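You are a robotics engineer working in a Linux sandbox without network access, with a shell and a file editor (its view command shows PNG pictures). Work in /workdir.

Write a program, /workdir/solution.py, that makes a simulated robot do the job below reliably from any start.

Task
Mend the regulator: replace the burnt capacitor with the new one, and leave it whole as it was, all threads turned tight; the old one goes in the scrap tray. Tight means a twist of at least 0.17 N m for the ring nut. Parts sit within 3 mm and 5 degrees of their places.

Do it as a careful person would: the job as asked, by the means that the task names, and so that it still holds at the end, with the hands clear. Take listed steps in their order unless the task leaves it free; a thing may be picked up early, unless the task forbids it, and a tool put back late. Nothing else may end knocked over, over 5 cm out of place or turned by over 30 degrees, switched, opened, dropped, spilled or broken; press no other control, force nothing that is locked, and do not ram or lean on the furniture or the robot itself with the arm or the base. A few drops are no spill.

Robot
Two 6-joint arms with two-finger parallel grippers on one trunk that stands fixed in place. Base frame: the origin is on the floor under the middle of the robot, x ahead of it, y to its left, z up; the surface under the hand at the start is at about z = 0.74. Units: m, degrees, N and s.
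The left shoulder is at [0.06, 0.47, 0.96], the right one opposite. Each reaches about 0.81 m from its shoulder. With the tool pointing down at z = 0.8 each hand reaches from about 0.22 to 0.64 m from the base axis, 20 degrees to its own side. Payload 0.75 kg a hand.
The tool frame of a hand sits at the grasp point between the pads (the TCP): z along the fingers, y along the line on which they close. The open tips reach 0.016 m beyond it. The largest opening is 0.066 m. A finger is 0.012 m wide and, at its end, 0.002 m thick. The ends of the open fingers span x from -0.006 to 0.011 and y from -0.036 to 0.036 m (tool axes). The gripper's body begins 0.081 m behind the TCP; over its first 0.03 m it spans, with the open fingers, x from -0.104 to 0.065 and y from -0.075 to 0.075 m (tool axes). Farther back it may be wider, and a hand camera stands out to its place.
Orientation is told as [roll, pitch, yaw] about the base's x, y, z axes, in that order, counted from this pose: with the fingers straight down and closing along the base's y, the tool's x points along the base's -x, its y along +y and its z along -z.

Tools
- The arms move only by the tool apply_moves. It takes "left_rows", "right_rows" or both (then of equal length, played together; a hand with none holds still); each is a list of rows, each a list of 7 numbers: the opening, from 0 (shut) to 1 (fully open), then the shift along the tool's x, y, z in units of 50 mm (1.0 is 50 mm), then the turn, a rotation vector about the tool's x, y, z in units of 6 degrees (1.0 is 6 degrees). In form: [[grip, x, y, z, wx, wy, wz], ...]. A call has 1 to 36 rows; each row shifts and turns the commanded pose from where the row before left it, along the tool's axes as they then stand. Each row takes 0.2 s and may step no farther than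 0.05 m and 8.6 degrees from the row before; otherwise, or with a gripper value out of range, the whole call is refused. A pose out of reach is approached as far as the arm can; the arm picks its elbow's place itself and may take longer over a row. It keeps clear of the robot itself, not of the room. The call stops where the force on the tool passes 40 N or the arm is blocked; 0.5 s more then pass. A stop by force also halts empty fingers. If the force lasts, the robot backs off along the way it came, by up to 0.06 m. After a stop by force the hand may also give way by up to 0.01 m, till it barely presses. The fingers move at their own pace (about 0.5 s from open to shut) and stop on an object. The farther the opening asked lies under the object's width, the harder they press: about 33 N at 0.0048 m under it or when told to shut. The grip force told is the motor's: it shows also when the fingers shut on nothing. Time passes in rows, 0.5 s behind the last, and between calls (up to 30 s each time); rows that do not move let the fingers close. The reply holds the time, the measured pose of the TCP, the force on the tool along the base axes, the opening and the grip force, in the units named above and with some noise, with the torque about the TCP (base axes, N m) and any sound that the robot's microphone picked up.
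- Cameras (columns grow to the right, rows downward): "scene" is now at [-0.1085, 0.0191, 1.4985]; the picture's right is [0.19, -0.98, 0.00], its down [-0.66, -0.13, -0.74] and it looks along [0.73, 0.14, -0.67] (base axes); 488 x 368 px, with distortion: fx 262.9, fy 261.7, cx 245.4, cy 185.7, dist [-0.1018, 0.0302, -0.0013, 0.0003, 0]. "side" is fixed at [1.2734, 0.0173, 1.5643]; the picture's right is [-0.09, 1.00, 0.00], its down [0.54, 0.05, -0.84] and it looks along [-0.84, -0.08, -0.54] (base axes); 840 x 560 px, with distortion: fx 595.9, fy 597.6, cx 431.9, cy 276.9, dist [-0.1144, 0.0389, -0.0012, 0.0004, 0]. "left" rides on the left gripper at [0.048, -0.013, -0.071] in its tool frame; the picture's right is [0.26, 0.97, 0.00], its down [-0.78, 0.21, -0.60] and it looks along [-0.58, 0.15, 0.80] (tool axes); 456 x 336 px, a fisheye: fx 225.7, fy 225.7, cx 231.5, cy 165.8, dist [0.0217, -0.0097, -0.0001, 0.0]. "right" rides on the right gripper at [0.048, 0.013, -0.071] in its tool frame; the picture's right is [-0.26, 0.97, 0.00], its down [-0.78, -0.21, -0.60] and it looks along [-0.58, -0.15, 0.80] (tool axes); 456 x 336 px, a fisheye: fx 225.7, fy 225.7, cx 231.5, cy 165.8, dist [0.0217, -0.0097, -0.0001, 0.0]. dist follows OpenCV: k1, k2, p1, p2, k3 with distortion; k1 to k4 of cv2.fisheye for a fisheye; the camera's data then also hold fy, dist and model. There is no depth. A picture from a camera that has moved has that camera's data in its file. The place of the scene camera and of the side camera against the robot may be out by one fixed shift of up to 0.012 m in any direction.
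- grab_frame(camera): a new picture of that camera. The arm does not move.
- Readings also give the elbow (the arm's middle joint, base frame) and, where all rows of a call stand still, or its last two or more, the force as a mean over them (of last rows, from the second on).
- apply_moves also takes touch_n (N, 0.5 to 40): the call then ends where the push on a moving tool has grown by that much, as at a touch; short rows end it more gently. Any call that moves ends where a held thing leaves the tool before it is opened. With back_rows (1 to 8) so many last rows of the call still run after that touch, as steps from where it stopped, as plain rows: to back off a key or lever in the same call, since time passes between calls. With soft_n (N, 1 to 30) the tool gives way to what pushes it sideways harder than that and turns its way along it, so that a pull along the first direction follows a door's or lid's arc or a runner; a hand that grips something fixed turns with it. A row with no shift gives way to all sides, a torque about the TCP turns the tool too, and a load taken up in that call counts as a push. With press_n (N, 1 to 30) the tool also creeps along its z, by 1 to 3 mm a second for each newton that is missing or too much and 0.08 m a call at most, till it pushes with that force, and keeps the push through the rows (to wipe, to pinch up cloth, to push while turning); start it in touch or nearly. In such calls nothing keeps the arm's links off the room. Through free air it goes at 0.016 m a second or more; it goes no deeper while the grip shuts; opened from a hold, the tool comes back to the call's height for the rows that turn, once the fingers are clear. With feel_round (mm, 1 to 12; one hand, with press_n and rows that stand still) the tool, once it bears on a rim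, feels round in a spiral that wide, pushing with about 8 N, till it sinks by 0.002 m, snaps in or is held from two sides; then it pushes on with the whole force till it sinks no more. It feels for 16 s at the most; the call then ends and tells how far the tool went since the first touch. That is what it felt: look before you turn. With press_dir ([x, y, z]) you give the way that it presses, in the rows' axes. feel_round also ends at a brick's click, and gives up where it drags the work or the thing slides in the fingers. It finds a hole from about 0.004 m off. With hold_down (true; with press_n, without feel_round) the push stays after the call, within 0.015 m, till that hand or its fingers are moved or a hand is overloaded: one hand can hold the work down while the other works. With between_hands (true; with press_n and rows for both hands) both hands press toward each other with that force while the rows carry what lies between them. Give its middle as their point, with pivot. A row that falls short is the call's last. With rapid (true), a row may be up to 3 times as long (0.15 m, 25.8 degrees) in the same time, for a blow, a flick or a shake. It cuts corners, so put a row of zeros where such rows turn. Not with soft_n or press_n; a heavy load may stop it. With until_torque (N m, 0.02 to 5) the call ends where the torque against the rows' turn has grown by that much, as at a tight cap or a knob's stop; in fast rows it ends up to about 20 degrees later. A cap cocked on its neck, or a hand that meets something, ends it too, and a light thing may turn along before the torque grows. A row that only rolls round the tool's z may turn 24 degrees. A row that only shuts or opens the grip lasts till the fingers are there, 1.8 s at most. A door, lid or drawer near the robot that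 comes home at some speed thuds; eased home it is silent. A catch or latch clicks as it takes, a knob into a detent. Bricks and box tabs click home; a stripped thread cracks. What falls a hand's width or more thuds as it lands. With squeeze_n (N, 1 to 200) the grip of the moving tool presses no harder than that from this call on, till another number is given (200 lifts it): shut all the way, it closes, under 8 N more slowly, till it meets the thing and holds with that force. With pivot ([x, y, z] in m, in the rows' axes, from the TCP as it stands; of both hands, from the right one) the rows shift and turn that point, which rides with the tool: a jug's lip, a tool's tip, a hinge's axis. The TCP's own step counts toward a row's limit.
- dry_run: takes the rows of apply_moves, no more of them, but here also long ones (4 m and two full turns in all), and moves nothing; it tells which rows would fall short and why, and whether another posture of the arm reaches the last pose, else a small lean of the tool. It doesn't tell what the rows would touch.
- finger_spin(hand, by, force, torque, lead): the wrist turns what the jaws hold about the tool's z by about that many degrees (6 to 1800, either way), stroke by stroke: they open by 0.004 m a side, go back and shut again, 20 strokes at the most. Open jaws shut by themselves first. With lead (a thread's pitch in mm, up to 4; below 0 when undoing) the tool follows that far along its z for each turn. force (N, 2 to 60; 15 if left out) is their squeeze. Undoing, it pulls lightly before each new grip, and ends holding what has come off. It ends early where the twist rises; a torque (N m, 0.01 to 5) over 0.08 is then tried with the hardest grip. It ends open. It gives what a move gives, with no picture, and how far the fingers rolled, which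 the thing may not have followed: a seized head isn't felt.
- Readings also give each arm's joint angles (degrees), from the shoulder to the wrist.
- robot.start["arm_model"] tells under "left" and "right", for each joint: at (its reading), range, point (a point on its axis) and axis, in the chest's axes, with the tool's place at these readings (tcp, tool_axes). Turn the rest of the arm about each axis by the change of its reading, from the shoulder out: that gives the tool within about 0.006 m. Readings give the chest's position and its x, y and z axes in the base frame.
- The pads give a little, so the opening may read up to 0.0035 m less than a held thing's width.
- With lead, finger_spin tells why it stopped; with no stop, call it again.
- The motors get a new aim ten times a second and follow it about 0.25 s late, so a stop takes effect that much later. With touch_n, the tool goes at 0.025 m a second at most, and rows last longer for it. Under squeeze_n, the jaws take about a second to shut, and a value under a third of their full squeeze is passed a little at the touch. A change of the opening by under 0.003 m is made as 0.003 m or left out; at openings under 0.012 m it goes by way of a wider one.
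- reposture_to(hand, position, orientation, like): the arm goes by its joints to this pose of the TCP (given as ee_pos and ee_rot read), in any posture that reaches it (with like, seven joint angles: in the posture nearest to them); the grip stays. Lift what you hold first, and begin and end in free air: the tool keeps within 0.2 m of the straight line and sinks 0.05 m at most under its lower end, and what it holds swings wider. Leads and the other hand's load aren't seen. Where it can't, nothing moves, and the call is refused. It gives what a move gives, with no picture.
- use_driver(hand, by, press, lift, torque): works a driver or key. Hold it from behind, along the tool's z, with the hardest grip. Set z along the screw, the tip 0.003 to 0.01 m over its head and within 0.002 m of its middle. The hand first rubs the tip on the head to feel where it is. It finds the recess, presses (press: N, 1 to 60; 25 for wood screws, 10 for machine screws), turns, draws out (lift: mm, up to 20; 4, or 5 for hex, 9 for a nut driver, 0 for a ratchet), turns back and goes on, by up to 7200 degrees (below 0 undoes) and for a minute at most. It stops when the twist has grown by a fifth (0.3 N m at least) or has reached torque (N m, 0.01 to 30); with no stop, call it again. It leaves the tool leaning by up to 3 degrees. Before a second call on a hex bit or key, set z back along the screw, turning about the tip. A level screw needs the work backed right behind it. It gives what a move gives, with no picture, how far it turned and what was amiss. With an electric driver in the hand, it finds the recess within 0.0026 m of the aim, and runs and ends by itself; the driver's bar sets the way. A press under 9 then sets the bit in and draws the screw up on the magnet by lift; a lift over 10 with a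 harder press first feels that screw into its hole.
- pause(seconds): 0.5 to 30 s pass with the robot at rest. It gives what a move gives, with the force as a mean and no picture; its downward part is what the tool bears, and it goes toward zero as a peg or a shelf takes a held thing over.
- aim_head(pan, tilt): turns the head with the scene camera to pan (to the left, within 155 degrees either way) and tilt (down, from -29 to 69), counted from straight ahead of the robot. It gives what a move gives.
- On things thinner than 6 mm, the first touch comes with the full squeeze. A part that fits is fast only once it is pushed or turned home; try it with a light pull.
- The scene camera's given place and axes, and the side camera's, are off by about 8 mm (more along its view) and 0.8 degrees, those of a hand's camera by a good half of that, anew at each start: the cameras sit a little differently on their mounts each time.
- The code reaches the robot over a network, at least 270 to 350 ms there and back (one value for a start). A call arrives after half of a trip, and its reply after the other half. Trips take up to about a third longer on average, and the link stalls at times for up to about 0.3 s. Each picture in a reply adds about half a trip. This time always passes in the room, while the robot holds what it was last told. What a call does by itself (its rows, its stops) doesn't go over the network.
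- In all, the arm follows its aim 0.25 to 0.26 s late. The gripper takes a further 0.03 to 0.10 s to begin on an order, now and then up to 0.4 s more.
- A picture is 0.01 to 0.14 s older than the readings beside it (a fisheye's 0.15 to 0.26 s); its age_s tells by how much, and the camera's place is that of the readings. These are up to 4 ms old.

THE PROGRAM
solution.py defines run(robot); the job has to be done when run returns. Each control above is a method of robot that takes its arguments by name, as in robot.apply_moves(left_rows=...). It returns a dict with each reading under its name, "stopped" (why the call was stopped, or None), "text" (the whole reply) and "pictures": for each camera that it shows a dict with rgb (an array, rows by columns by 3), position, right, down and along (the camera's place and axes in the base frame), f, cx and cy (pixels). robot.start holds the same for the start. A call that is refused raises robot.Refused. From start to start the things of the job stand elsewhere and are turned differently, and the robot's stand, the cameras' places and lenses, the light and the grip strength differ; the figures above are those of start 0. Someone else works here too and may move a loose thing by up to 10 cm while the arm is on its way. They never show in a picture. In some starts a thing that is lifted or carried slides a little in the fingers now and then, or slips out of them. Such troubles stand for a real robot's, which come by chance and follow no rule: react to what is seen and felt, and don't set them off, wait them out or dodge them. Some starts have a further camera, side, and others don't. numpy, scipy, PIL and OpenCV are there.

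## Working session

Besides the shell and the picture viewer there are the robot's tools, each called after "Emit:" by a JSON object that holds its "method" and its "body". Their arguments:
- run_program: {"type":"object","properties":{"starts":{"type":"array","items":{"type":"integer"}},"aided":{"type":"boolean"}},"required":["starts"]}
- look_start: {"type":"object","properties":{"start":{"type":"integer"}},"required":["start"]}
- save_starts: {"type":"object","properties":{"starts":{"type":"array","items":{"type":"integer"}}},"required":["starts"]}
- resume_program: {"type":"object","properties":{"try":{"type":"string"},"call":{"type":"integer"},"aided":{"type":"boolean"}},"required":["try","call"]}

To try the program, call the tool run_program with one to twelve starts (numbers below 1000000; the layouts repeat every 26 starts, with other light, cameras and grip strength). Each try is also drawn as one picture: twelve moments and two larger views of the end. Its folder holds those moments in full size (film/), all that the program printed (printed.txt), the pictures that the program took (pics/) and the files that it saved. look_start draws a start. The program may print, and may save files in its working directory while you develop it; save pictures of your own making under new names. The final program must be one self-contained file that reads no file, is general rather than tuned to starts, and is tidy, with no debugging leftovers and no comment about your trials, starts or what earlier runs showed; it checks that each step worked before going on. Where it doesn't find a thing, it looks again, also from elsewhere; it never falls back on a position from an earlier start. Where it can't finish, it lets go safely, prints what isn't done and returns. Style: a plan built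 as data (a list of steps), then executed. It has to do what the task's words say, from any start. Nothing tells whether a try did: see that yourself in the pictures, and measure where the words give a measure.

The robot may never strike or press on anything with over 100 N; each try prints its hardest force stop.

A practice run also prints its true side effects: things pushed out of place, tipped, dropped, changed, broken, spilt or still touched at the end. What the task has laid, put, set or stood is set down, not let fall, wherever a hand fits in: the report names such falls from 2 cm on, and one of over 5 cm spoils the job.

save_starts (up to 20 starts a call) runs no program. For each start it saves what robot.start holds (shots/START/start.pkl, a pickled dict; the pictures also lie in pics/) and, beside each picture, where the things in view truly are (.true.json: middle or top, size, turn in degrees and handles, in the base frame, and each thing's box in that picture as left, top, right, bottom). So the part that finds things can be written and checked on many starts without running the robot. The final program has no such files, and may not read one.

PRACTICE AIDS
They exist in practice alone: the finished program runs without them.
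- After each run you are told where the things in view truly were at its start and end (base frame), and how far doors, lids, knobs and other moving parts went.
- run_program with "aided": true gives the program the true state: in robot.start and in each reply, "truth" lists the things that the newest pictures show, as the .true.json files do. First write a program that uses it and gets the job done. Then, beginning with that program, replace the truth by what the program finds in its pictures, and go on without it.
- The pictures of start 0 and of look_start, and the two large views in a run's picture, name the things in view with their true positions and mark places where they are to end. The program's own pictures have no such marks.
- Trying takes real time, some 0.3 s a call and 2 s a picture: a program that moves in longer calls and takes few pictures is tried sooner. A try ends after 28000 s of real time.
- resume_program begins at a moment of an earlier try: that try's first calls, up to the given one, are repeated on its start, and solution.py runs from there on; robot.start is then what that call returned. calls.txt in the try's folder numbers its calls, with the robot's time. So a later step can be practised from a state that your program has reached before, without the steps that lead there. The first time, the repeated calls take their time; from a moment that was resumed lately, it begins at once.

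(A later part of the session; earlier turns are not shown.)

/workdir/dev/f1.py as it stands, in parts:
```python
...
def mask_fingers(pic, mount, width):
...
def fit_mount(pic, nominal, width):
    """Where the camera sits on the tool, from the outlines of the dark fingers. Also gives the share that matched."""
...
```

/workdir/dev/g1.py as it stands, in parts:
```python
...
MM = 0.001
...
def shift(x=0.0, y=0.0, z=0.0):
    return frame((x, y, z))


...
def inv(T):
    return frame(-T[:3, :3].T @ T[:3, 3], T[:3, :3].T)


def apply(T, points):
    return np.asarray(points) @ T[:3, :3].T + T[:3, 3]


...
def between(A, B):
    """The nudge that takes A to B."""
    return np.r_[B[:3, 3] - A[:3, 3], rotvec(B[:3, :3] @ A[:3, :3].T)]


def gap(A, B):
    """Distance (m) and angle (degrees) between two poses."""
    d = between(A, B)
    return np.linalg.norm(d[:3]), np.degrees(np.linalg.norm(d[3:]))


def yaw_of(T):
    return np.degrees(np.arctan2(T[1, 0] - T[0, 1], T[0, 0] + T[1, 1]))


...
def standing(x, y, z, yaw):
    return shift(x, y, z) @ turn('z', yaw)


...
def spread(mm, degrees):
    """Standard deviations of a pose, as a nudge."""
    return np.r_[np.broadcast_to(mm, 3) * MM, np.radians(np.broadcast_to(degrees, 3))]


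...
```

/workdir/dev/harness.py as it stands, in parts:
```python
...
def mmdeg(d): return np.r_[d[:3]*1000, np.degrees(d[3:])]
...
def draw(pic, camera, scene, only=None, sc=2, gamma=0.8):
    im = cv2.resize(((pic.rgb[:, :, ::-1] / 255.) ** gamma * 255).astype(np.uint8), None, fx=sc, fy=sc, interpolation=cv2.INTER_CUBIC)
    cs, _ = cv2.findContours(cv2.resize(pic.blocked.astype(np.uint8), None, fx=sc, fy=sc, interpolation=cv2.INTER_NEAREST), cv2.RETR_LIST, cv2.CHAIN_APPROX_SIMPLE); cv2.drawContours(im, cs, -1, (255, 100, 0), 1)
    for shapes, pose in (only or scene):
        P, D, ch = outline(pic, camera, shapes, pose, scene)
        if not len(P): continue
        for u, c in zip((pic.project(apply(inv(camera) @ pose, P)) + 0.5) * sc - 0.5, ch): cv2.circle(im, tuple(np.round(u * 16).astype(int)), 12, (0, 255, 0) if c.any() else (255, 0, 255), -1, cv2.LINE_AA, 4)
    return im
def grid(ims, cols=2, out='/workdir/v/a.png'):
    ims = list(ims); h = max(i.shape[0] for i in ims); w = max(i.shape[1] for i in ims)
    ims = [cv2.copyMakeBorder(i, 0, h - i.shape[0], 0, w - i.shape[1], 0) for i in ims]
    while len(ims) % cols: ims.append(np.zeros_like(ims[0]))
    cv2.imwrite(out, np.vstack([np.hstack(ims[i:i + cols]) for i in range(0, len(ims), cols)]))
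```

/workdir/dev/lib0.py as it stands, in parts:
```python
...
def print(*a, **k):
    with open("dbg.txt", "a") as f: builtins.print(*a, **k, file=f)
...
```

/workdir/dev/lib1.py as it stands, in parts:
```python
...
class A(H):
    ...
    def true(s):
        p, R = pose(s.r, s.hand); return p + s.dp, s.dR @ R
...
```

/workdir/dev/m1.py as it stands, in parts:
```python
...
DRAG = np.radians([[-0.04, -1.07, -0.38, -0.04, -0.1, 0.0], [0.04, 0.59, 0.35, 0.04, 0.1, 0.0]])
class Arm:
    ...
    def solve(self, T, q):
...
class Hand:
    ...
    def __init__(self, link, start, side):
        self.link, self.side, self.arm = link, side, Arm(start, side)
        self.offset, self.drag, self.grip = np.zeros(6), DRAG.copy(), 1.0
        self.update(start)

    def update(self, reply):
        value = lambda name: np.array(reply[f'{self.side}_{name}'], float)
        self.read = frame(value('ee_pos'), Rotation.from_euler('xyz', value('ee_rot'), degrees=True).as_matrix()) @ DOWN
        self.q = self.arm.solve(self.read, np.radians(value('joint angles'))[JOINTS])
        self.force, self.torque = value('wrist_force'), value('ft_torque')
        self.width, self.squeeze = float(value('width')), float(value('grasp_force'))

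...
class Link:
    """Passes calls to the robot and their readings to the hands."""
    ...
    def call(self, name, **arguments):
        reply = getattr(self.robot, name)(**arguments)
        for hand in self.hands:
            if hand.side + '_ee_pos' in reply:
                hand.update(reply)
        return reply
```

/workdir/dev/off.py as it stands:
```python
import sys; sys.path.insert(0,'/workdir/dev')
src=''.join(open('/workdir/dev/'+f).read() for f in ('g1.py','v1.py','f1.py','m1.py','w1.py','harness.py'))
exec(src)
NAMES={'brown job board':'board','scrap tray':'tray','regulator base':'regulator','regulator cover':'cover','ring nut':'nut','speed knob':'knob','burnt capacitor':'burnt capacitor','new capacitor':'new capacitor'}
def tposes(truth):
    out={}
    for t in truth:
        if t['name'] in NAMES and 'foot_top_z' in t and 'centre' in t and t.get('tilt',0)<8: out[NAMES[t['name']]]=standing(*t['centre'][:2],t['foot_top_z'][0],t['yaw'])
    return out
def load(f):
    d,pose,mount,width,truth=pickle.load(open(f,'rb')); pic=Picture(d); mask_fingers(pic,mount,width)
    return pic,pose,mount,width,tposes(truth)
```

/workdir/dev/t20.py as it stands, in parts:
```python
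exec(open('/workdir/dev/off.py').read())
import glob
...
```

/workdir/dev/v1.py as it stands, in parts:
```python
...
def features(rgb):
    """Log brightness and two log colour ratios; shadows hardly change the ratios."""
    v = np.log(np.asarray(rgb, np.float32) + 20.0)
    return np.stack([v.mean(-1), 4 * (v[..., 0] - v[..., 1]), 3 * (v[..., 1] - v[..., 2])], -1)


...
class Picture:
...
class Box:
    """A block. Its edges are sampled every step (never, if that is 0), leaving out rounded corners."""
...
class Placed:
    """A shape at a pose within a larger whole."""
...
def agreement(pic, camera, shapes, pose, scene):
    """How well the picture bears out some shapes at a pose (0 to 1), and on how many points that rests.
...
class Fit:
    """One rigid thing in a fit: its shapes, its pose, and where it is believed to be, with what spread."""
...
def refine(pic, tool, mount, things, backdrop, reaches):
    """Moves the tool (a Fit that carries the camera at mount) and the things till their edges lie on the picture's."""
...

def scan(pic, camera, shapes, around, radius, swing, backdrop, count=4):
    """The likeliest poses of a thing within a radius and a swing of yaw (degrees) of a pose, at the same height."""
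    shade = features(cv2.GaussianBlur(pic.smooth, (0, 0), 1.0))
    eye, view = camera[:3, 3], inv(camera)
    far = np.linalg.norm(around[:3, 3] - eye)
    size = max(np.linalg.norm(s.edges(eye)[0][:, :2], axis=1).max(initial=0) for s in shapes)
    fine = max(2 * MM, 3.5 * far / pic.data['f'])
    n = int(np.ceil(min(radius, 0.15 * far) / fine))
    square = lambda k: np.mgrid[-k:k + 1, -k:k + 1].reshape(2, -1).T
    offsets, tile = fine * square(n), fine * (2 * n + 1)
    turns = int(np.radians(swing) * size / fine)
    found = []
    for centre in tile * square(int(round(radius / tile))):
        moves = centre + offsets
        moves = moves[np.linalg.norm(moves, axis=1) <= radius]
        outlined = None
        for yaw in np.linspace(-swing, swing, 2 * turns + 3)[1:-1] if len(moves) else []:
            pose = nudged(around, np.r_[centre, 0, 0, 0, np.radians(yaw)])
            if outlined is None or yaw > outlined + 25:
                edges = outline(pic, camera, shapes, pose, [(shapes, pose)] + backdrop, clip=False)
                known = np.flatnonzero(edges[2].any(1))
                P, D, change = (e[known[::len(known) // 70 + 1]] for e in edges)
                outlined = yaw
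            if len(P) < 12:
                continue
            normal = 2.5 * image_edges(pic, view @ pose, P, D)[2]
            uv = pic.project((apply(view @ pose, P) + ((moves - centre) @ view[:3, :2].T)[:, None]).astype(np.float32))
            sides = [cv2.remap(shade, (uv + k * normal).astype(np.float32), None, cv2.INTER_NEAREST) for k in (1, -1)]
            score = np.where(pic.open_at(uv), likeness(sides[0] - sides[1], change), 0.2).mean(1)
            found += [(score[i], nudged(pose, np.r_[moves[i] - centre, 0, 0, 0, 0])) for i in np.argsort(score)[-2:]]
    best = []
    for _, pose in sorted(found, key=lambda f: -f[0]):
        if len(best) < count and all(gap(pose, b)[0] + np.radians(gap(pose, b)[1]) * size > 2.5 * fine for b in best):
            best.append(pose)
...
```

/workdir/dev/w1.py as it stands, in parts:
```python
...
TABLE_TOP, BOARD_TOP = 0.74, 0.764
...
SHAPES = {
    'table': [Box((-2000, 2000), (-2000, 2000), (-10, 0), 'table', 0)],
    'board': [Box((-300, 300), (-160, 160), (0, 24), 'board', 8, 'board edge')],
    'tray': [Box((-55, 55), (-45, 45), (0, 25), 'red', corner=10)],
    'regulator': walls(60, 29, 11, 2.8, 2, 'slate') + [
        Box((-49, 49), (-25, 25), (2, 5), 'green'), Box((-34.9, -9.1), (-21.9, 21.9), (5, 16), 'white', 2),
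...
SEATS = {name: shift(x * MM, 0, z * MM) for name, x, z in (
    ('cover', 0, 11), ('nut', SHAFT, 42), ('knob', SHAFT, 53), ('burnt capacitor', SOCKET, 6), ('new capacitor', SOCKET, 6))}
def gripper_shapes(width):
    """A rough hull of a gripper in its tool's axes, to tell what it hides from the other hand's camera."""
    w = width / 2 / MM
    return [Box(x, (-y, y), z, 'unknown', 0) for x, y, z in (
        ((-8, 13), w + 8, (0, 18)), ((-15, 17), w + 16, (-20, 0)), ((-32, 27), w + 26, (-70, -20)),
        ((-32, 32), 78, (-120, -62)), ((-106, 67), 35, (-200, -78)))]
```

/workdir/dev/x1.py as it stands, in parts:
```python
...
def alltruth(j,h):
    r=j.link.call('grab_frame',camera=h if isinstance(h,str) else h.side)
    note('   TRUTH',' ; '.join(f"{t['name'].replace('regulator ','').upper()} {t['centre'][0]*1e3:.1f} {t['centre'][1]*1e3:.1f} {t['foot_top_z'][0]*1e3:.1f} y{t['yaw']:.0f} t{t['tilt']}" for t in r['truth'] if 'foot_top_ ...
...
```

```bash
cd /workdir; python3 - <<'E'
import pickle,numpy as np
for s in range(26):
    d=pickle.load(open(f'shots/{s}/start.pkl','rb'))
    print(s,d['left_ee_pos'],d['left_ee_rot'],d['right_ee_pos'],d['right_ee_rot'],d.get('head pan, tilt'),list(d['pictures']))
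print(d.keys())
E
```

```text
0 [0.3513, 0.3656, 1.0546] [0.2, 0.6, -0.1] [0.2888, 0.0058, 1.0365] [-0.9, 0.4, 0.2] [11.0, 41.9] ['scene', 'right', 'left', 'side']
1 [0.3402, 0.0905, 0.9777] [0.7, 0.7, -0.3] [0.3779, -0.1748, 0.9786] [-0.5, 0.6, 0.1] [-2.7, 59.6] ['scene', 'right', 'left', 'side']
2 [0.4027, 0.3198, 1.0453] [0.2, 0.8, -0.1] [0.3419, -0.0845, 0.9981] [-0.7, 0.6, 0.2] [9.9, 54.3] ['scene', 'right', 'left', 'side']
3 [0.3671, 0.1983, 1.0305] [0.7, 0.6, -0.3] [0.3441, -0.0734, 0.9771] [-0.8, 0.6, 0.3] [-7.9, 58.2] ['scene', 'right', 'left', 'side']
4 [0.3141, 0.1621, 1.0819] [0.7, 0.6, -0.2] [0.2805, -0.0677, 1.0495] [-0.8, 0.5, 0.3] [-13.2, 40.3] ['scene', 'right', 'left', 'side']
5 [0.3984, 0.3394, 1.0777] [0.4, 0.8, -0.1] [0.28, -0.0678, 1.0642] [-0.8, 0.5, 0.3] [13.1, 54.5] ['scene', 'right', 'left', 'side']
6 [0.3917, 0.3787, 1.0808] [0.1, 0.8, -0.1] [0.3433, -0.0769, 0.9771] [-0.8, 0.6, 0.3] [0.3, 34.3] ['scene', 'right', 'left', 'side']
7 [0.2963, 0.1934, 1.0999] [0.6, 0.6, 0.0] [0.2828, -0.0578, 1.0547] [-0.8, 0.4, 0.3] [10.7, 49.6] ['scene', 'right', 'left', 'side']
8 [0.3272, 0.2603, 1.1006] [0.4, 0.5, -0.2] [0.3488, -0.0498, 0.977] [-0.9, 0.6, 0.2] [2.2, 53.9] ['scene', 'right', 'left', 'side']
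9 [0.3714, 0.1906, 1.0247] [0.6, 0.6, -0.1] [0.3338, -0.1126, 1.019] [-0.6, 0.4, 0.2] [1.5, 61.4] ['scene', 'right', 'left', 'side']
10 [0.3344, 0.1121, 1.0138] [0.6, 0.5, -0.1] [0.3317, -0.1182, 0.978] [-0.8, 0.6, 0.3] [-1.9, 47.9] ['scene', 'right', 'left', 'side']
11 [0.2629, 0.1208, 1.0871] [0.7, 0.4, -0.2] [0.3434, -0.0757, 0.9774] [-0.8, 0.7, 0.2] [-9.8, 59.8] ['scene', 'right', 'left', 'side']
12 [0.3233, 0.2646, 1.0757] [0.4, 0.6, -0.1] [0.345, -0.0687, 0.9775] [-0.7, 0.5, 0.4] [10.3, 53.9] ['scene', 'right', 'left', 'side']
13 [0.3309, 0.2957, 1.0518] [0.3, 0.7, 0.0] [0.3488, -0.0503, 1.0032] [-0.7, 0.6, 0.3] [-0.2, 55.1] ['scene', 'right', 'left', 'side']
14 [0.3063, 0.1774, 1.0931] [0.7, 0.5, -0.1] [0.3368, -0.103, 0.9776] [-0.8, 0.6, 0.3] [11.7, 40.5] ['scene', 'right', 'left', 'side']
15 [0.2332, 0.6716, 1.0654] [-0.9, 0.8, 0.1] [0.341, -0.0892, 1.0055] [-0.8, 0.5, 0.2] [-16.0, 38.0] ['scene', 'right', 'left', 'side']
16 [0.3313, 0.1221, 1.035] [0.8, 0.6, -0.2] [0.3309, -0.1226, 1.0464] [-0.7, 0.6, 0.2] [-0.5, 52.4] ['scene', 'right', 'left', 'side']
17 [0.3571, 0.2163, 1.0425] [0.6, 0.7, 0.0] [0.2826, -0.0543, 1.0538] [-0.7, 0.4, 0.2] [8.9, 58.2] ['scene', 'right', 'left', 'side']
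18 [0.356, 0.2192, 1.0687] [0.7, 0.6, -0.1] [0.3389, -0.0941, 0.9774] [-0.8, 0.5, 0.2] [10.4, 40.3] ['scene', 'right', 'left', 'side']
19 [0.3859, 0.1562, 0.9778] [0.6, 0.7, -0.2] [0.331, -0.1216, 1.0347] [-0.7, 0.6, 0.2] [1.1, 43.5] ['scene', 'right', 'left', 'side']
20 [0.3132, 0.1644, 1.0368] [0.7, 0.5, -0.1] [0.3461, -0.066, 1.0098] [-0.9, 0.6, 0.2] [3.4, 60.0] ['scene', 'right', 'left', 'side']
21 [0.3204, 0.1491, 1.0206] [0.7, 0.5, -0.1] [0.3181, -0.1529, 1.0529] [-0.6, 0.6, 0.2] [-21.4, 49.8] ['scene', 'right', 'left', 'side']
22 [0.3995, 0.2507, 1.0219] [0.5, 0.7, -0.2] [0.3351, -0.1075, 0.978] [-0.7, 0.5, 0.2] [10.6, 46.9] ['scene', 'right', 'left', 'side']
23 [0.3624, 0.2062, 1.0248] [0.5, 0.7, -0.1] [0.3893, -0.1469, 0.9778] [-0.5, 0.7, 0.1] [-8.2, 58.7] ['scene', 'right', 'left', 'side']
24 [0.2918, 0.1999, 1.101] [0.7, 0.5, -0.2] [0.3354, -0.1077, 1.0118] [-0.8, 0.6, 0.3] [9.9, 44.3] ['scene', 'right', 'left', 'side']
25 [0.3402, 0.2422, 1.0993] [0.4, 0.7, -0.1] [0.344, -0.074, 0.9773] [-0.8, 0.6, 0.3] [-17.0, 63.5] ['scene', 'right', 'left', 'side']
dict_keys(['stopped', 'text', 'time_s', 'left_ee_pos', 'left_ee_rot', 'left_wrist_force', 'left_ft_torque', 'left_width', 'left_grasp_force', 'left_joint angles', 'left_elbow', 'right_ee_pos', 'right_ee_rot', 'right_wrist_force', 'right_ft_torque', 'right_width', 'right_grasp_force', 'right_joint angles', 'right_elbow', 'chest position', 'chest axes', 'head pan, tilt', 'pictures', 'arm_model'])
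```

```bash
cd /workdir; cat > dev/b1.py <<'E'


class Thing:
    """A rigid thing. Its seat is its pose on its host: the regulator, a hand, or the room (None)."""

    def __init__(self, name):
        self.name, self.shapes = name, SHAPES[name]
        self.host, self.seat, self.doubt = None, None, 1.0

    @property
    def pose(self):
        return self.seat if self.host is None else self.host.pose @ self.seat

    @property
    def root(self):
        return self.host.root if isinstance(self.host, Thing) else self

    def put(self, pose, host=None):
        self.host, self.seat = host, pose if host is None else inv(host.pose) @ pose


SEEN, SURE = 0.3, 0.45
FIXED = spread(0.01, 0.01)


def on_surface(mm, degrees):
    return spread((mm, mm, 0.01), (0.01, 0.01, degrees))


class Bench:
    """What is known of the things, kept up to date from pictures."""

    def __init__(self, link):
        self.link = link
        self.things = {name: Thing(name) for name in SHAPES}
        self['table'].put(shift(z=TABLE_TOP))
        for name in ('cover', 'nut', 'knob', 'burnt capacitor'):
            self.seat(self[name])

    def __getitem__(self, name):
        return self.things[name]

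    def seat(self, part):
        part.host, part.seat = self['regulator'], SEATS[part.name]

    def whole(self, thing):
        """The shapes of a thing and of all that sits on it."""
        return thing.shapes + [Placed(s, t.seat) for t in self.things.values() if t.host is thing for s in t.shapes]

    def held(self, hand):
        return next((t for t in self.things.values() if t.host is hand), None)

    def loose(self):
        return [t for t in self.things.values() if t.host is None and t.seat is not None and t.name != 'table']

    def scene(self, viewer, without=()):
        """All that is known to be there, as a camera on the viewer (a hand or None) would see it."""
        things = [t for t in self.things.values() if t.root is t and t.seat is not None and t not in without]
        return ([(self.whole(t), t.pose) for t in things]
                + [(gripper_shapes(h.width), h.pose) for h in self.link.hands if h is not viewer])

    def ground(self):
        return [(t.shapes, t.pose) for t in (self['table'], self['board']) if t.seat is not None]

    def level(self, point):
        """The height of the board or the table under a point."""
        on_board = (abs(apply(inv(self['board'].pose), point)[:2]) < SHAPES['board'][0].hi[:2]).all()
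        return BOARD_TOP if on_board else TABLE_TOP

    def picture(self, hand):
        camera = hand.side if hand else 'scene'
        pic = Picture(self.link.call('grab_frame', camera=camera)['pictures'][camera])
        if hand:
            mask_fingers(pic, hand.mount, hand.width)
        return pic

    def search(self, pic, camera, thing, around, radius, swing, viewer=None):
        """The best agreement of a thing with the picture near a pose, and the pose that gives it."""
        shapes, best = self.whole(thing), (0.0, around)
        ground = self.ground()[:1 if thing.name == 'board' else 2]
        backdrop = self.scene(viewer, [thing])
        for pose in scan(pic, camera, shapes, around, radius, swing, ground):
            fit = Fit(shapes, pose, on_surface(10, 10))
            refine(pic, Fit(None, camera, spread((0.01, 0.01, 5), 0.01)), np.eye(4), [fit], backdrop, (5, 3, 2))
            eye = Fit(None, camera, spread(5, 0.5))
            refine(pic, eye, np.eye(4), [Fit(shapes, fit.pose, FIXED)], backdrop, (3, 2))
            score = agreement(pic, eye.pose, shapes, fit.pose, backdrop + [(shapes, fit.pose)])[0]
            best = max(best, (score, fit.pose), key=lambda b: b[0])
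        return best
E
cat >> dev/off.py <<'E'
exec(open('/workdir/dev/b1.py').read())
class FakeRobot:
    def __init__(s,st): s.start=pickle.load(open(f'/workdir/shots/{st}/start.pkl','rb'))
E
ls shots/0 shots/0/pics; cat > dev/t21.py <<'E'
exec(open('/workdir/dev/off.py').read())
import json,glob
ims=[]
for st in map(int,sys.argv[1:]):
    r=FakeRobot(st); b=Bench(Link(r)); pic=Picture(r.start['pictures']['scene'])
    tr=json.load(open(glob.glob(f'/workdir/shots/{st}/pics/*side.true.json')[0])); tp=tposes(tr if isinstance(tr,list) else tr['things'])
    out=''
    for name,z,rad,sw in (('board',.74,.3,20),('regulator',.764,.33,45),('tray',.764,.33,45),('new capacitor',.766,.33,45)):
        t0=time.time(); around=standing(.55,.1,z,-90) if name=='board' else shift(z=z-.74)@b['board'].pose
        sc,p=b.search(pic,pic.told,b[name],around,rad,sw); b[name].put(p)
        out+=f" | {name[:5]} {sc:.2f} {mmdeg(between(tp[name],p))[[0,1,5]] if name in tp else None} {time.time()-t0:.1f}s"
    print(st,out,flush=True); ims.append(draw(pic,pic.told,b.scene(None),sc=1.3))
grid(ims,3)
E
python3 dev/t21.py 0 1 2 3 4 5 6 7 8
```

```text
shots/0:
pics
start.pkl

shots/0/pics:
000_left.json
000_left.png
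000_left.true.json
000_right.json
000_right.png
000_right.true.json
000_scene.json
000_scene.png
000_scene.true.json
000_side.json
000_side.png
000_side.true.json
0  | board 0.72 [13.9 -7.4 -0. ] 0.3s | regul 0.70 [14.  -7.1  0.4] 1.0s | tray 0.69 [31.1 -6.9 -1.6] 0.2s | new c 0.68 [10.3 -5.4 -8.4] 0.1s
1  | board 0.66 [-1.7 17.3  0.5] 0.3s | regul 0.71 [ 3.8 14.2  0.3] 0.9s | tray 0.70 [10.5 10.5  0.5] 0.2s | new c 0.77 [ 6.  12.2 -2.7] 0.1s
2  | board 0.67 [ -4.1 -11.2  -0.2] 0.2s | regul 0.66 [  0.3 -11.8   1.8] 0.9s | tray 0.69 [ 18.4 -15.   -2.4] 0.2s | new c 0.59 [391.2 150.2   2.3] 0.1s
3  | board 0.69 [ 8.2 -4.8 -0.7] 0.2s | regul 0.66 [ 9.2 -4.9 -0.7] 0.9s | tray 0.61 [ 6.3 -3.1  0.7] 0.2s | new c 0.00 [108.2 135.2  -0.7] 0.1s
4  | board 0.66 [-1.8  7.6  0.3] 0.3s | regul 0.72 [2.  6.4 0.4] 1.0s | tray 0.70 [16.3  6.5  0.7] 0.2s | new c 0.84 [-0.4  6.3  0.4] 0.1s
5  | board 0.71 [2.4 7.9 0. ] 0.3s | regul 0.68 [1.5 6.7 0.3] 1.0s | tray 0.66 [17.1  7.5 -5.1] 0.2s | new c 0.84 [-3.   7.3  0.7] 0.1s
6  | board 0.70 [ 1.  16.9  0.5] 0.3s | regul 0.73 [ 2.9 15.7  0.8] 0.9s | tray 0.65 [ 9.7 14.7  0.7] 0.2s | new c 0.92 [ 51.  141.1 -22.1] 0.1s
7  | board 0.67 [-6.9 19.9  0.1] 0.2s | regul 0.67 [-4.3 17.2  0.4] 0.9s | tray 0.67 [ 2.  16.5  2.9] 0.2s | new c 0.58 [365.5 165.1 -17.3] 0.1s
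8  | board 0.73 [10.  -4.3 -0.5] 0.3s | regul 0.72 [12.8 -3.   0.5] 0.9s | tray 0.00 [ 95.  230.7  -0.5] 0.2s | new c 0.84 [ 8.1 -3.2  0.2] 0.1s
```

View /workdir/v/a.png

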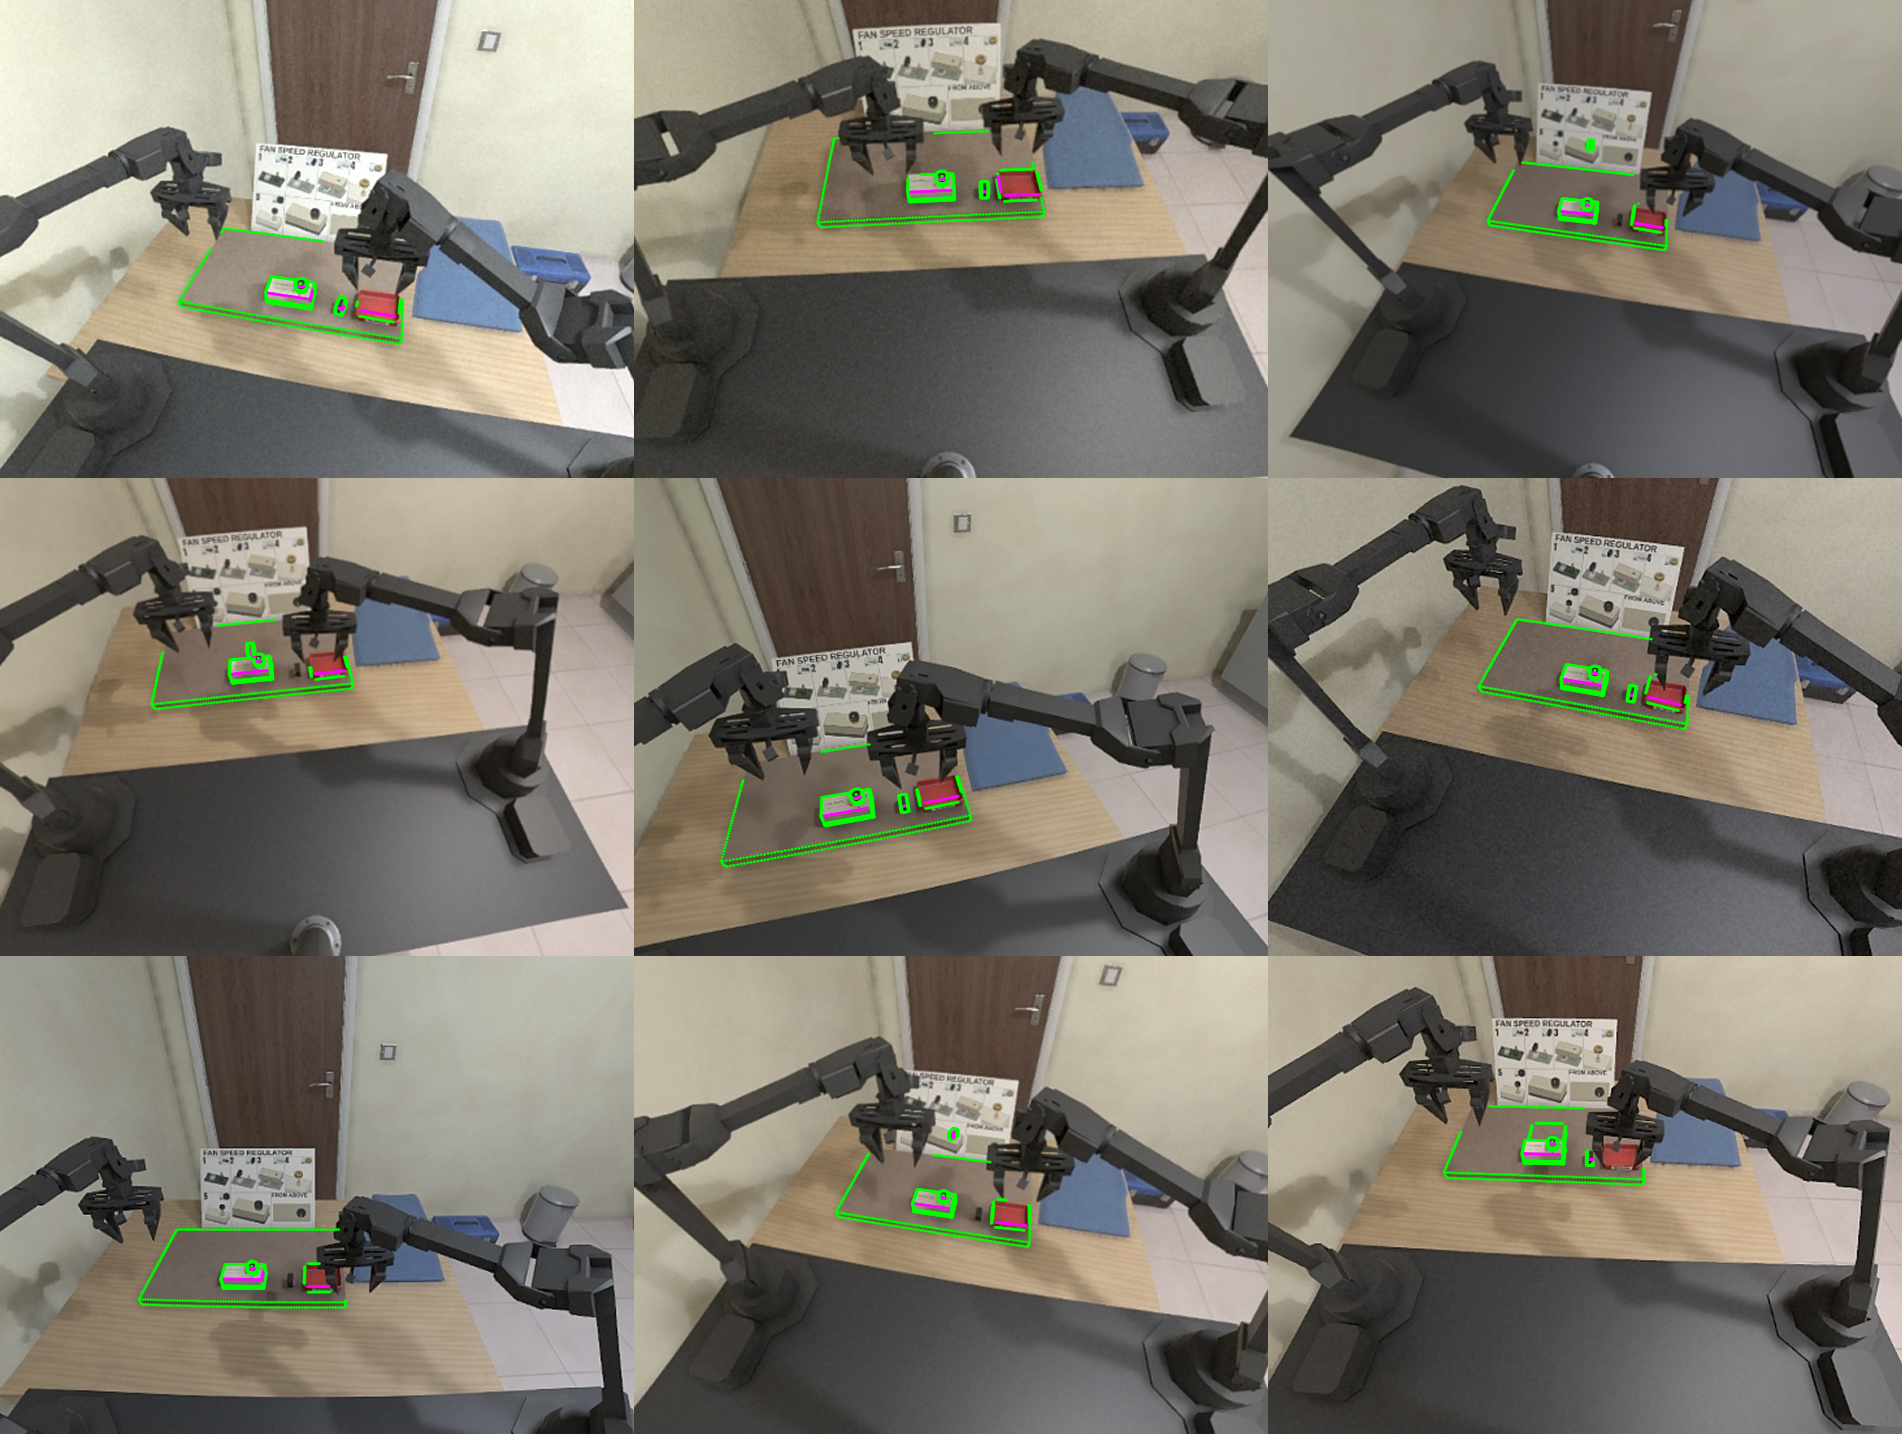

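```bash
cd /workdir; python3 - <<'E'
s=open('dev/v1.py').read()
s=s.replace('''def scan(pic, camera, shapes, around, radius, swing, backdrop, count=4):
    """The likeliest poses of a thing within a radius and a swing of yaw (degrees) of a pose, at the same height."""
    shade = features(cv2.GaussianBlur(pic.smooth, (0, 0), 1.0))
''','''def scan(pic, camera, shapes, around, radius, swing, backdrop, allowed, count=4):
    """The likeliest poses of a thing at allowed places within a radius and a swing of yaw (degrees) of a pose."""
''').replace('''    fine = max(2 * MM, 3.5 * far / pic.data['f'])
''','''    pixels = np.clip(0.3 * size * pic.data['f'] / far, 1.5, 3.5)
    fine, shade = pixels * far / pic.data['f'], features(cv2.GaussianBlur(pic.smooth, (0, 0), 0.3 * pixels))
''').replace('''        moves = moves[np.linalg.norm(moves, axis=1) <= radius]
''','''        moves = moves[(np.linalg.norm(moves, axis=1) <= radius) & allowed(around[:3, 3] + moves @ np.eye(2, 3))]
''').replace("normal = 2.5 * image_edges","normal = 0.7 * pixels * image_edges")
open('dev/v1.py','w').write(s)
s=open('dev/w1.py').read()
s=s.replace("""'red', corner=10)],""","""'red', corner=10), Box((-30, 30), (-45.2, -45), (5, 20), 'white', 0)],""")
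open('dev/w1.py','w').write(s)
s=open('dev/b1.py').read()
s=s[:s.index('    def level(')]
s=s.replace("self.host, self.seat, self.doubt = None, None, 1.0","self.host, self.seat, self.sigma = None, None, on_surface(12, 6)")
s=s.replace('''    def put(self, pose''','''    def covers(self, points, margin=0.0):
        """Which points lie over or under this thing."""
        return (abs(apply(inv(self.pose), points)[..., :2]) < np.array(SIZES[self.name][:2]) * MM / 2 + margin).all(-1)

    def put(self, pose''')
s+='''    def level(self, points):
        """The height of the board or the table under some points."""
        on_board = self['board'].seat is not None and self['board'].covers(points)
        return np.where(on_board, BOARD_TOP, TABLE_TOP)

    def free(self, points, margin, but):
        """Which points keep a margin from the loose things."""
        clear = np.ones(np.shape(points)[:-1], bool)
        for t in self.loose():
            if t is not but and t.name != 'board':
                clear &= ~t.covers(points, margin)
        return clear

    def picture(self, hand):
        camera = hand.side if hand else 'scene'
        pic = Picture(self.link.call('grab_frame', camera=camera)['pictures'][camera])
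        if hand:
            mask_fingers(pic, hand.mount, hand.width)
        return pic

    def search(self, pic, camera, thing, around, radius, swing, viewer=None, levels=(BOARD_TOP, TABLE_TOP)):
        """The best agreement of a thing with the picture near a pose, and the pose that gives it."""
        shapes, backdrop, best = self.whole(thing), self.scene(viewer, [thing]), (0.0, around)
        ground = [(t.shapes, t.pose) for t in (self['table'], self['board']) if t.seat is not None and t is not thing]
        for z in levels:
            allowed = lambda p: (thing.name == 'board') | (self.level(p) == z) & self.free(p, 0.005, thing)
            start = standing(*around[:2, 3], z + RAISED.get(thing.name, 0), yaw_of(around))
            for pose in scan(pic, camera, shapes, start, radius, swing, ground, allowed):
                fit, eye = Fit(shapes, pose, on_surface(10, 10)), Fit(None, camera, spread((0.01, 0.01, 5), 0.7))
                refine(pic, eye, np.eye(4), [fit], backdrop, (5, 3, 2))
                score = agreement(pic, eye.pose, shapes, fit.pose, backdrop + [(shapes, fit.pose)])[0]
                best = max(best, (score, camera @ inv(eye.pose) @ fit.pose), key=lambda b: b[0]) if score > best[0] else best
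                if best[0] == score:
                    best = score, standing(*best[1][:2, 3], start[2, 3], yaw_of(best[1]))
        return best

    def align(self, pic, hand, start, reaches):
        """Fits the hand and the things in its view to a picture. Gives the hand's fit, and each seen thing's fit and agreement."""
        near = [t for t in self.loose() if t.name == 'board' or gap(t.pose, hand.pose)[0] < 0.35]
        while True:
            tool = Fit(None, hand.pose, hand.sigma)
            tool.pose = start
            fits = {t: Fit(self.whole(t), t.pose, t.sigma) for t in near}
            backdrop = self.scene(hand, near)
            refine(pic, tool, hand.mount, list(fits.values()), backdrop, reaches)
            scene = backdrop + [(f.shapes, f.pose) for f in fits.values()]
            scores = {t: agreement(pic, tool.pose @ hand.mount, f.shapes, f.pose, scene)[0] for t, f in fits.items()}
            if all(scores[t] >= SEEN for t in near):
                return tool, fits, scores
            near = [t for t in near if scores[t] >= SEEN]

    def look(self, hand, target, radius=0.13):
        """Takes a picture with a hand's camera and corrects the places of the hand and of the things. Tells if the target was seen."""
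        pic = self.picture(hand)
        camera, first = hand.pose @ hand.mount, not hand.offset.any()
        starts, reaches = [hand.pose], (22, 14, 9, 5, 3, 2, 2) if first else (9, 6, 4, 3, 2, 2)
        if first:
            found = self.search(pic, camera, target, target.pose, 0.06, 15, hand, [self.level(target.pose[:3, 3])])[1]
            starts.append(target.pose @ inv(found) @ hand.pose)
        tool, fits, scores = max((self.align(pic, hand, s, reaches) for s in starts), key=lambda a: sum(a[2].values()))
        if scores.get(target, 0) < SURE and radius:
            score, pose = self.search(pic, tool.pose @ hand.mount, target, target.pose, radius, 50, hand)
            if score > max(SEEN, scores.get(target, 0)) + 0.05:
                target.put(pose)
                target.sigma = on_surface(8, 5)
                tool, fits, scores = self.align(pic, hand, tool.pose, reaches)
        for thing, fit in fits.items():
            thing.put(standing(*fit.pose[:2, 3], thing.pose[2, 3], yaw_of(fit.pose)))
            thing.sigma = np.maximum(fit.error, on_surface(0.5, 0.3) if thing.name == 'board' else on_surface(2, 2))
        if fits:
            hand.offset = hand.arm.solve(tool.pose, hand.q + hand.offset) - hand.q
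            hand.sigma = np.maximum(np.minimum(hand.sigma, 1.5 * tool.error), spread(3, 1.0))
        return target in fits
'''
s=s.replace('''                best = max(best, (score, camera @ inv(eye.pose) @ fit.pose), key=lambda b: b[0]) if score > best[0] else best
                if best[0] == score:
                    best = score, standing(*best[1][:2, 3], start[2, 3], yaw_of(best[1]))
''','''                if score > best[0]:
                    seen = camera @ inv(eye.pose) @ fit.pose
                    best = score, standing(*seen[:2, 3], start[2, 3], yaw_of(seen))
''')
s=s.replace('''
    def ground(self):
        return [(t.shapes, t.pose) for t in (self['table'], self['board']) if t.seat is not None]
''','')
open('dev/b1.py','w').write(s)
s=open('dev/w1.py').read()
s=s.replace('''SEATS = ''','''SIZES = {'board': (600, 320, 24), 'tray': (110, 90, 25), 'regulator': (120, 58, 69), 'cover': (120, 58, 31), 'nut': (25, 25, 9),
         'knob': (30, 30, 16), 'burnt capacitor': (18, 36, 31), 'new capacitor': (18, 36, 31)}
RAISED = {'new capacitor': 2 * MM}
SEATS = ''')
open('dev/w1.py','w').write(s)
s=open('dev/m1.py').read()
s=s.replace('''        self.offset, self.drag, self.grip = np.zeros(6), DRAG.copy(), 1.0
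        self.update(start)
''','''        self.offset, self.sigma, self.drag, self.grip = np.zeros(6), spread(8, 3), DRAG.copy(), 1.0
        self.update(start)
        pic = Picture(start['pictures'][side])
        self.mount = fit_mount(pic, inv(self.read) @ pic.told, self.width)[0]
''')
open('dev/m1.py','w').write(s)
E
cat > dev/t21.py <<'E'
exec(open('/workdir/dev/off.py').read())
import json,glob
ims=[]
for st in map(int,sys.argv[1:]):
    r=FakeRobot(st); b=Bench(Link(r)); pic=Picture(r.start['pictures']['scene'])
    tr=json.load(open(glob.glob(f'/workdir/shots/{st}/pics/*side.true.json')[0])); tp=tposes(tr if isinstance(tr,list) else tr['things'])
    out=''
    for name,z,rad,sw in (('board',.74,.3,20),('regulator',.764,.33,180),('tray',.764,.33,90),('new capacitor',.764,.33,90)):
        t0=time.time(); around=standing(.55,.1,z,-90) if name=='board' else shift(z=z-.74)@b['board'].pose
        sc,p=b.search(pic,pic.told,b[name],around,rad,sw,None,[z]); b[name].put(p)
        out+=f" | {name[:5]} {sc:.2f} {mmdeg(between(tp[name],p))[[0,1,5]] if name in tp else None} {time.time()-t0:.1f}s"
    L=b.link.hands[0]
    b.picture=lambda h: (lambda p:(mask_fingers(p,h.mount,h.width),p)[1])(Picture(r.start['pictures'][h.side]))
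    for h in b.link.hands:
        ok=b.look(h,b['regulator']); out+=f"\n     {h.side} {ok} {mmdeg(between(h.read,h.pose))} "+' '.join(f"{n[:5]} {mmdeg(between(tp[n],b[n].pose))[[0,1,5]]}" for n in ('board','regulator','tray','new capacitor') if n in tp)
        ims.append(draw(b.picture(h),h.pose@h.mount,b.scene(h),sc=1))
    print(st,out,flush=True)
grid(ims,4)
E
python3 dev/t21.py 0 1 2 3 4 5 6 7
```

```text
0  | board 0.72 [13.5 -7.5 -0. ] 0.2s | regul 0.70 [15.8 -6.4 -0.1] 0.9s | tray 0.64 [17.  -5.9  0.9] 0.2s | new c 0.82 [15.1 -6.2  2.7] 0.3s
     left True [ 4.6 -2.8 -0.7 -1.4 -2.3  0. ] board [ 9.5 -3.8  1.2] regul [ 9.4 -3.9  1.5] tray [17.  -5.9  0.9] new c [15.1 -6.2  2.7]
     right False [ 9.8 -8.2  4.4 -2.1  1.2 -2.5] board [ 6.2 -4.   0.6] regul [ 7.  -0.1  0.6] tray [ 7.3 -1.7  0.7] new c [ 8.8 -0.9  3.2]
1  | board 0.67 [-1.9 16.5  0.5] 0.2s | regul 0.71 [ 3.1 14.2  0.2] 1.6s | tray 0.70 [11.9  9.3  1.7] 0.2s | new c 0.77 [ 6.9 12.  -2.7] 0.4s
     left True [ 1.3  5.4 -2.   1.1  0.6  1.2] board [ 0.9 13.2  1. ] regul [0.5 9.5 1. ] tray [11.9  9.3  1.7] new c [3.7 7.8 0.3]
     right True [ 6.3  9.4  1.9 -3.  -1.8  1.4] board [0.5 7.1 0.9] regul [0.4 8.7 0.9] tray [2.9 7.6 0.7] new c [2.8 8.4 2.6]
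2  | board 0.67 [ -2.5 -10.6   0.1] 0.2s | regul 0.66 [ -2.9 -12.1  -0.3] 1.0s | tray 0.66 [ -0.2 -14.5  -1.2] 0.1s | new c 0.78 [ 49.6 109.1 -20.2] 0.2s
     left True [-1.5 -3.6 -0.4 -1.5  0.4 -1.6] board [-0.9 -8.2 -0.4] regul [-1.1 -6.4 -0.1] tray [ -0.2 -14.5  -1.2] new c [ 49.6 109.1 -20.2]
     right False [ 0.3 -3.4  6.4 -2.9 -0.7  2.3] board [ 0.4 -9.1 -1.3] regul [-0.2 -4.1 -1.2] tray [-5.1 -4.5 -1.6] new c [ 49.6 109.1 -20.2]
3  | board 0.69 [ 9.7 -4.6 -0.6] 0.2s | regul 0.66 [ 7.3 -5.2  0.3] 1.0s | tray 0.61 [ 2.7 -3.7  0. ] 0.1s | new c 0.00 [109.7 135.4  -0.6] 0.2s
     left True [ 5.1 -3.7  4.2 -1.2  2.1  0.1] board [ 2.8  0.3 -1.5] regul [ 2.8 -1.9 -1.7] tray [ 2.7 -3.7  0. ] new c [109.7 135.4  -0.6]
     right True [ 2.1 -0.9  6.7  1.5  2.8 -3.6] board [ 2.4 -2.7 -0.1] regul [ 2.4 -0.1 -1.5] tray [ 1.  -1.5 -0. ] new c [109.7 135.4  -0.6]
4  | board 0.66 [-1.9  7.4  0.2] 0.2s | regul 0.72 [2.2 6.6 0.5] 1.0s | tray 0.62 [2.8 5.7 1.1] 0.2s | new c 0.84 [1.  6.3 0.5] 0.3s
     left True [ 0.9  2.8  0.6  2.1 -1.3  0.7] board [-0.9  4.7  1.3] regul [-0.7  3.   1.3] tray [2.8 5.7 1.1] new c [1.  6.3 0.5]
     right False [ 2.5  8.   5.8  0.9 -1.3 -0. ] board [-3.1  1.7  2. ] regul [-2.8  2.6  1.9] tray [ 4.1 -0.   2. ] new c [2.5 0.6 2.2]
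5  | board 0.71 [2.2 8.  0.1] 0.2s | regul 0.68 [2.1 6.9 0.3] 0.9s | tray 0.65 [ 0.2  7.5 -0.3] 0.2s | new c 0.85 [-0.8  7.3  0.7] 0.3s
     left False [-2.7  0.4 -2.6  0.2  1.1 -1.7] board [8.3 7.1 3. ] regul [7.9 4.5 3.1] tray [ 0.2  7.5 -0.3] new c [-0.8  7.3  0.7]
     right False [ 5.5  1.   1.6 -0.6 -0.5  2.1] board [1.7 5.5 0.4] regul [7.9 4.5 3.1] tray [ 0.2  7.5 -0.3] new c [-0.8  7.3  0.7]
6  | board 0.71 [ 0.9 16.1  0.5] 0.2s | regul 0.73 [ 5.8 16.9  0.1] 1.0s | tray 0.63 [ 2.6 14.8  0.8] 0.1s | new c 0.80 [ 50.7 135.5  37.7] 0.2s
     left False [ 4.   4.4  1.7  1.7 -1.2  5. ] board [-8.1  6.1 -3.5] regul [-6.3  7.6 -3.5] tray [ 2.6 14.8  0.8] new c [ 50.7 135.5  37.7]
     right False [-2.2  2.6  2.6 -1.6  0.4  0.6] board [-1.3  5.6 -0.7] regul [-6.3  7.6 -3.5] tray [-6.1  9.5 -0.9] new c [ 50.7 135.5  37.7]
7  | board 0.66 [-7.2 19.7  0.1] 0.2s | regul 0.67 [-4.  17.4  0.4] 1.0s | tray 0.66 [-4.1 16.6  1.7] 0.1s | new c 0.00 [ 92.8 159.7   0.1] 0.3s
     left False [-2.4  0.7  1.9 -1.4  2.8  0. ] board [-1.8 18.1  1.2] regul [-1.7 11.   1.1] tray [-4.1 16.6  1.7] new c [ 92.8 159.7   0.1]
     right False [ 0.6  7.7  8.5  0.3 -1.2  4.5] board [-3.2  9.6  0.4] regul [-1.9 17.5  0. ] tray [-1.9 10.7  0.1] new c [ 92.8 159.7   0.1]
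```

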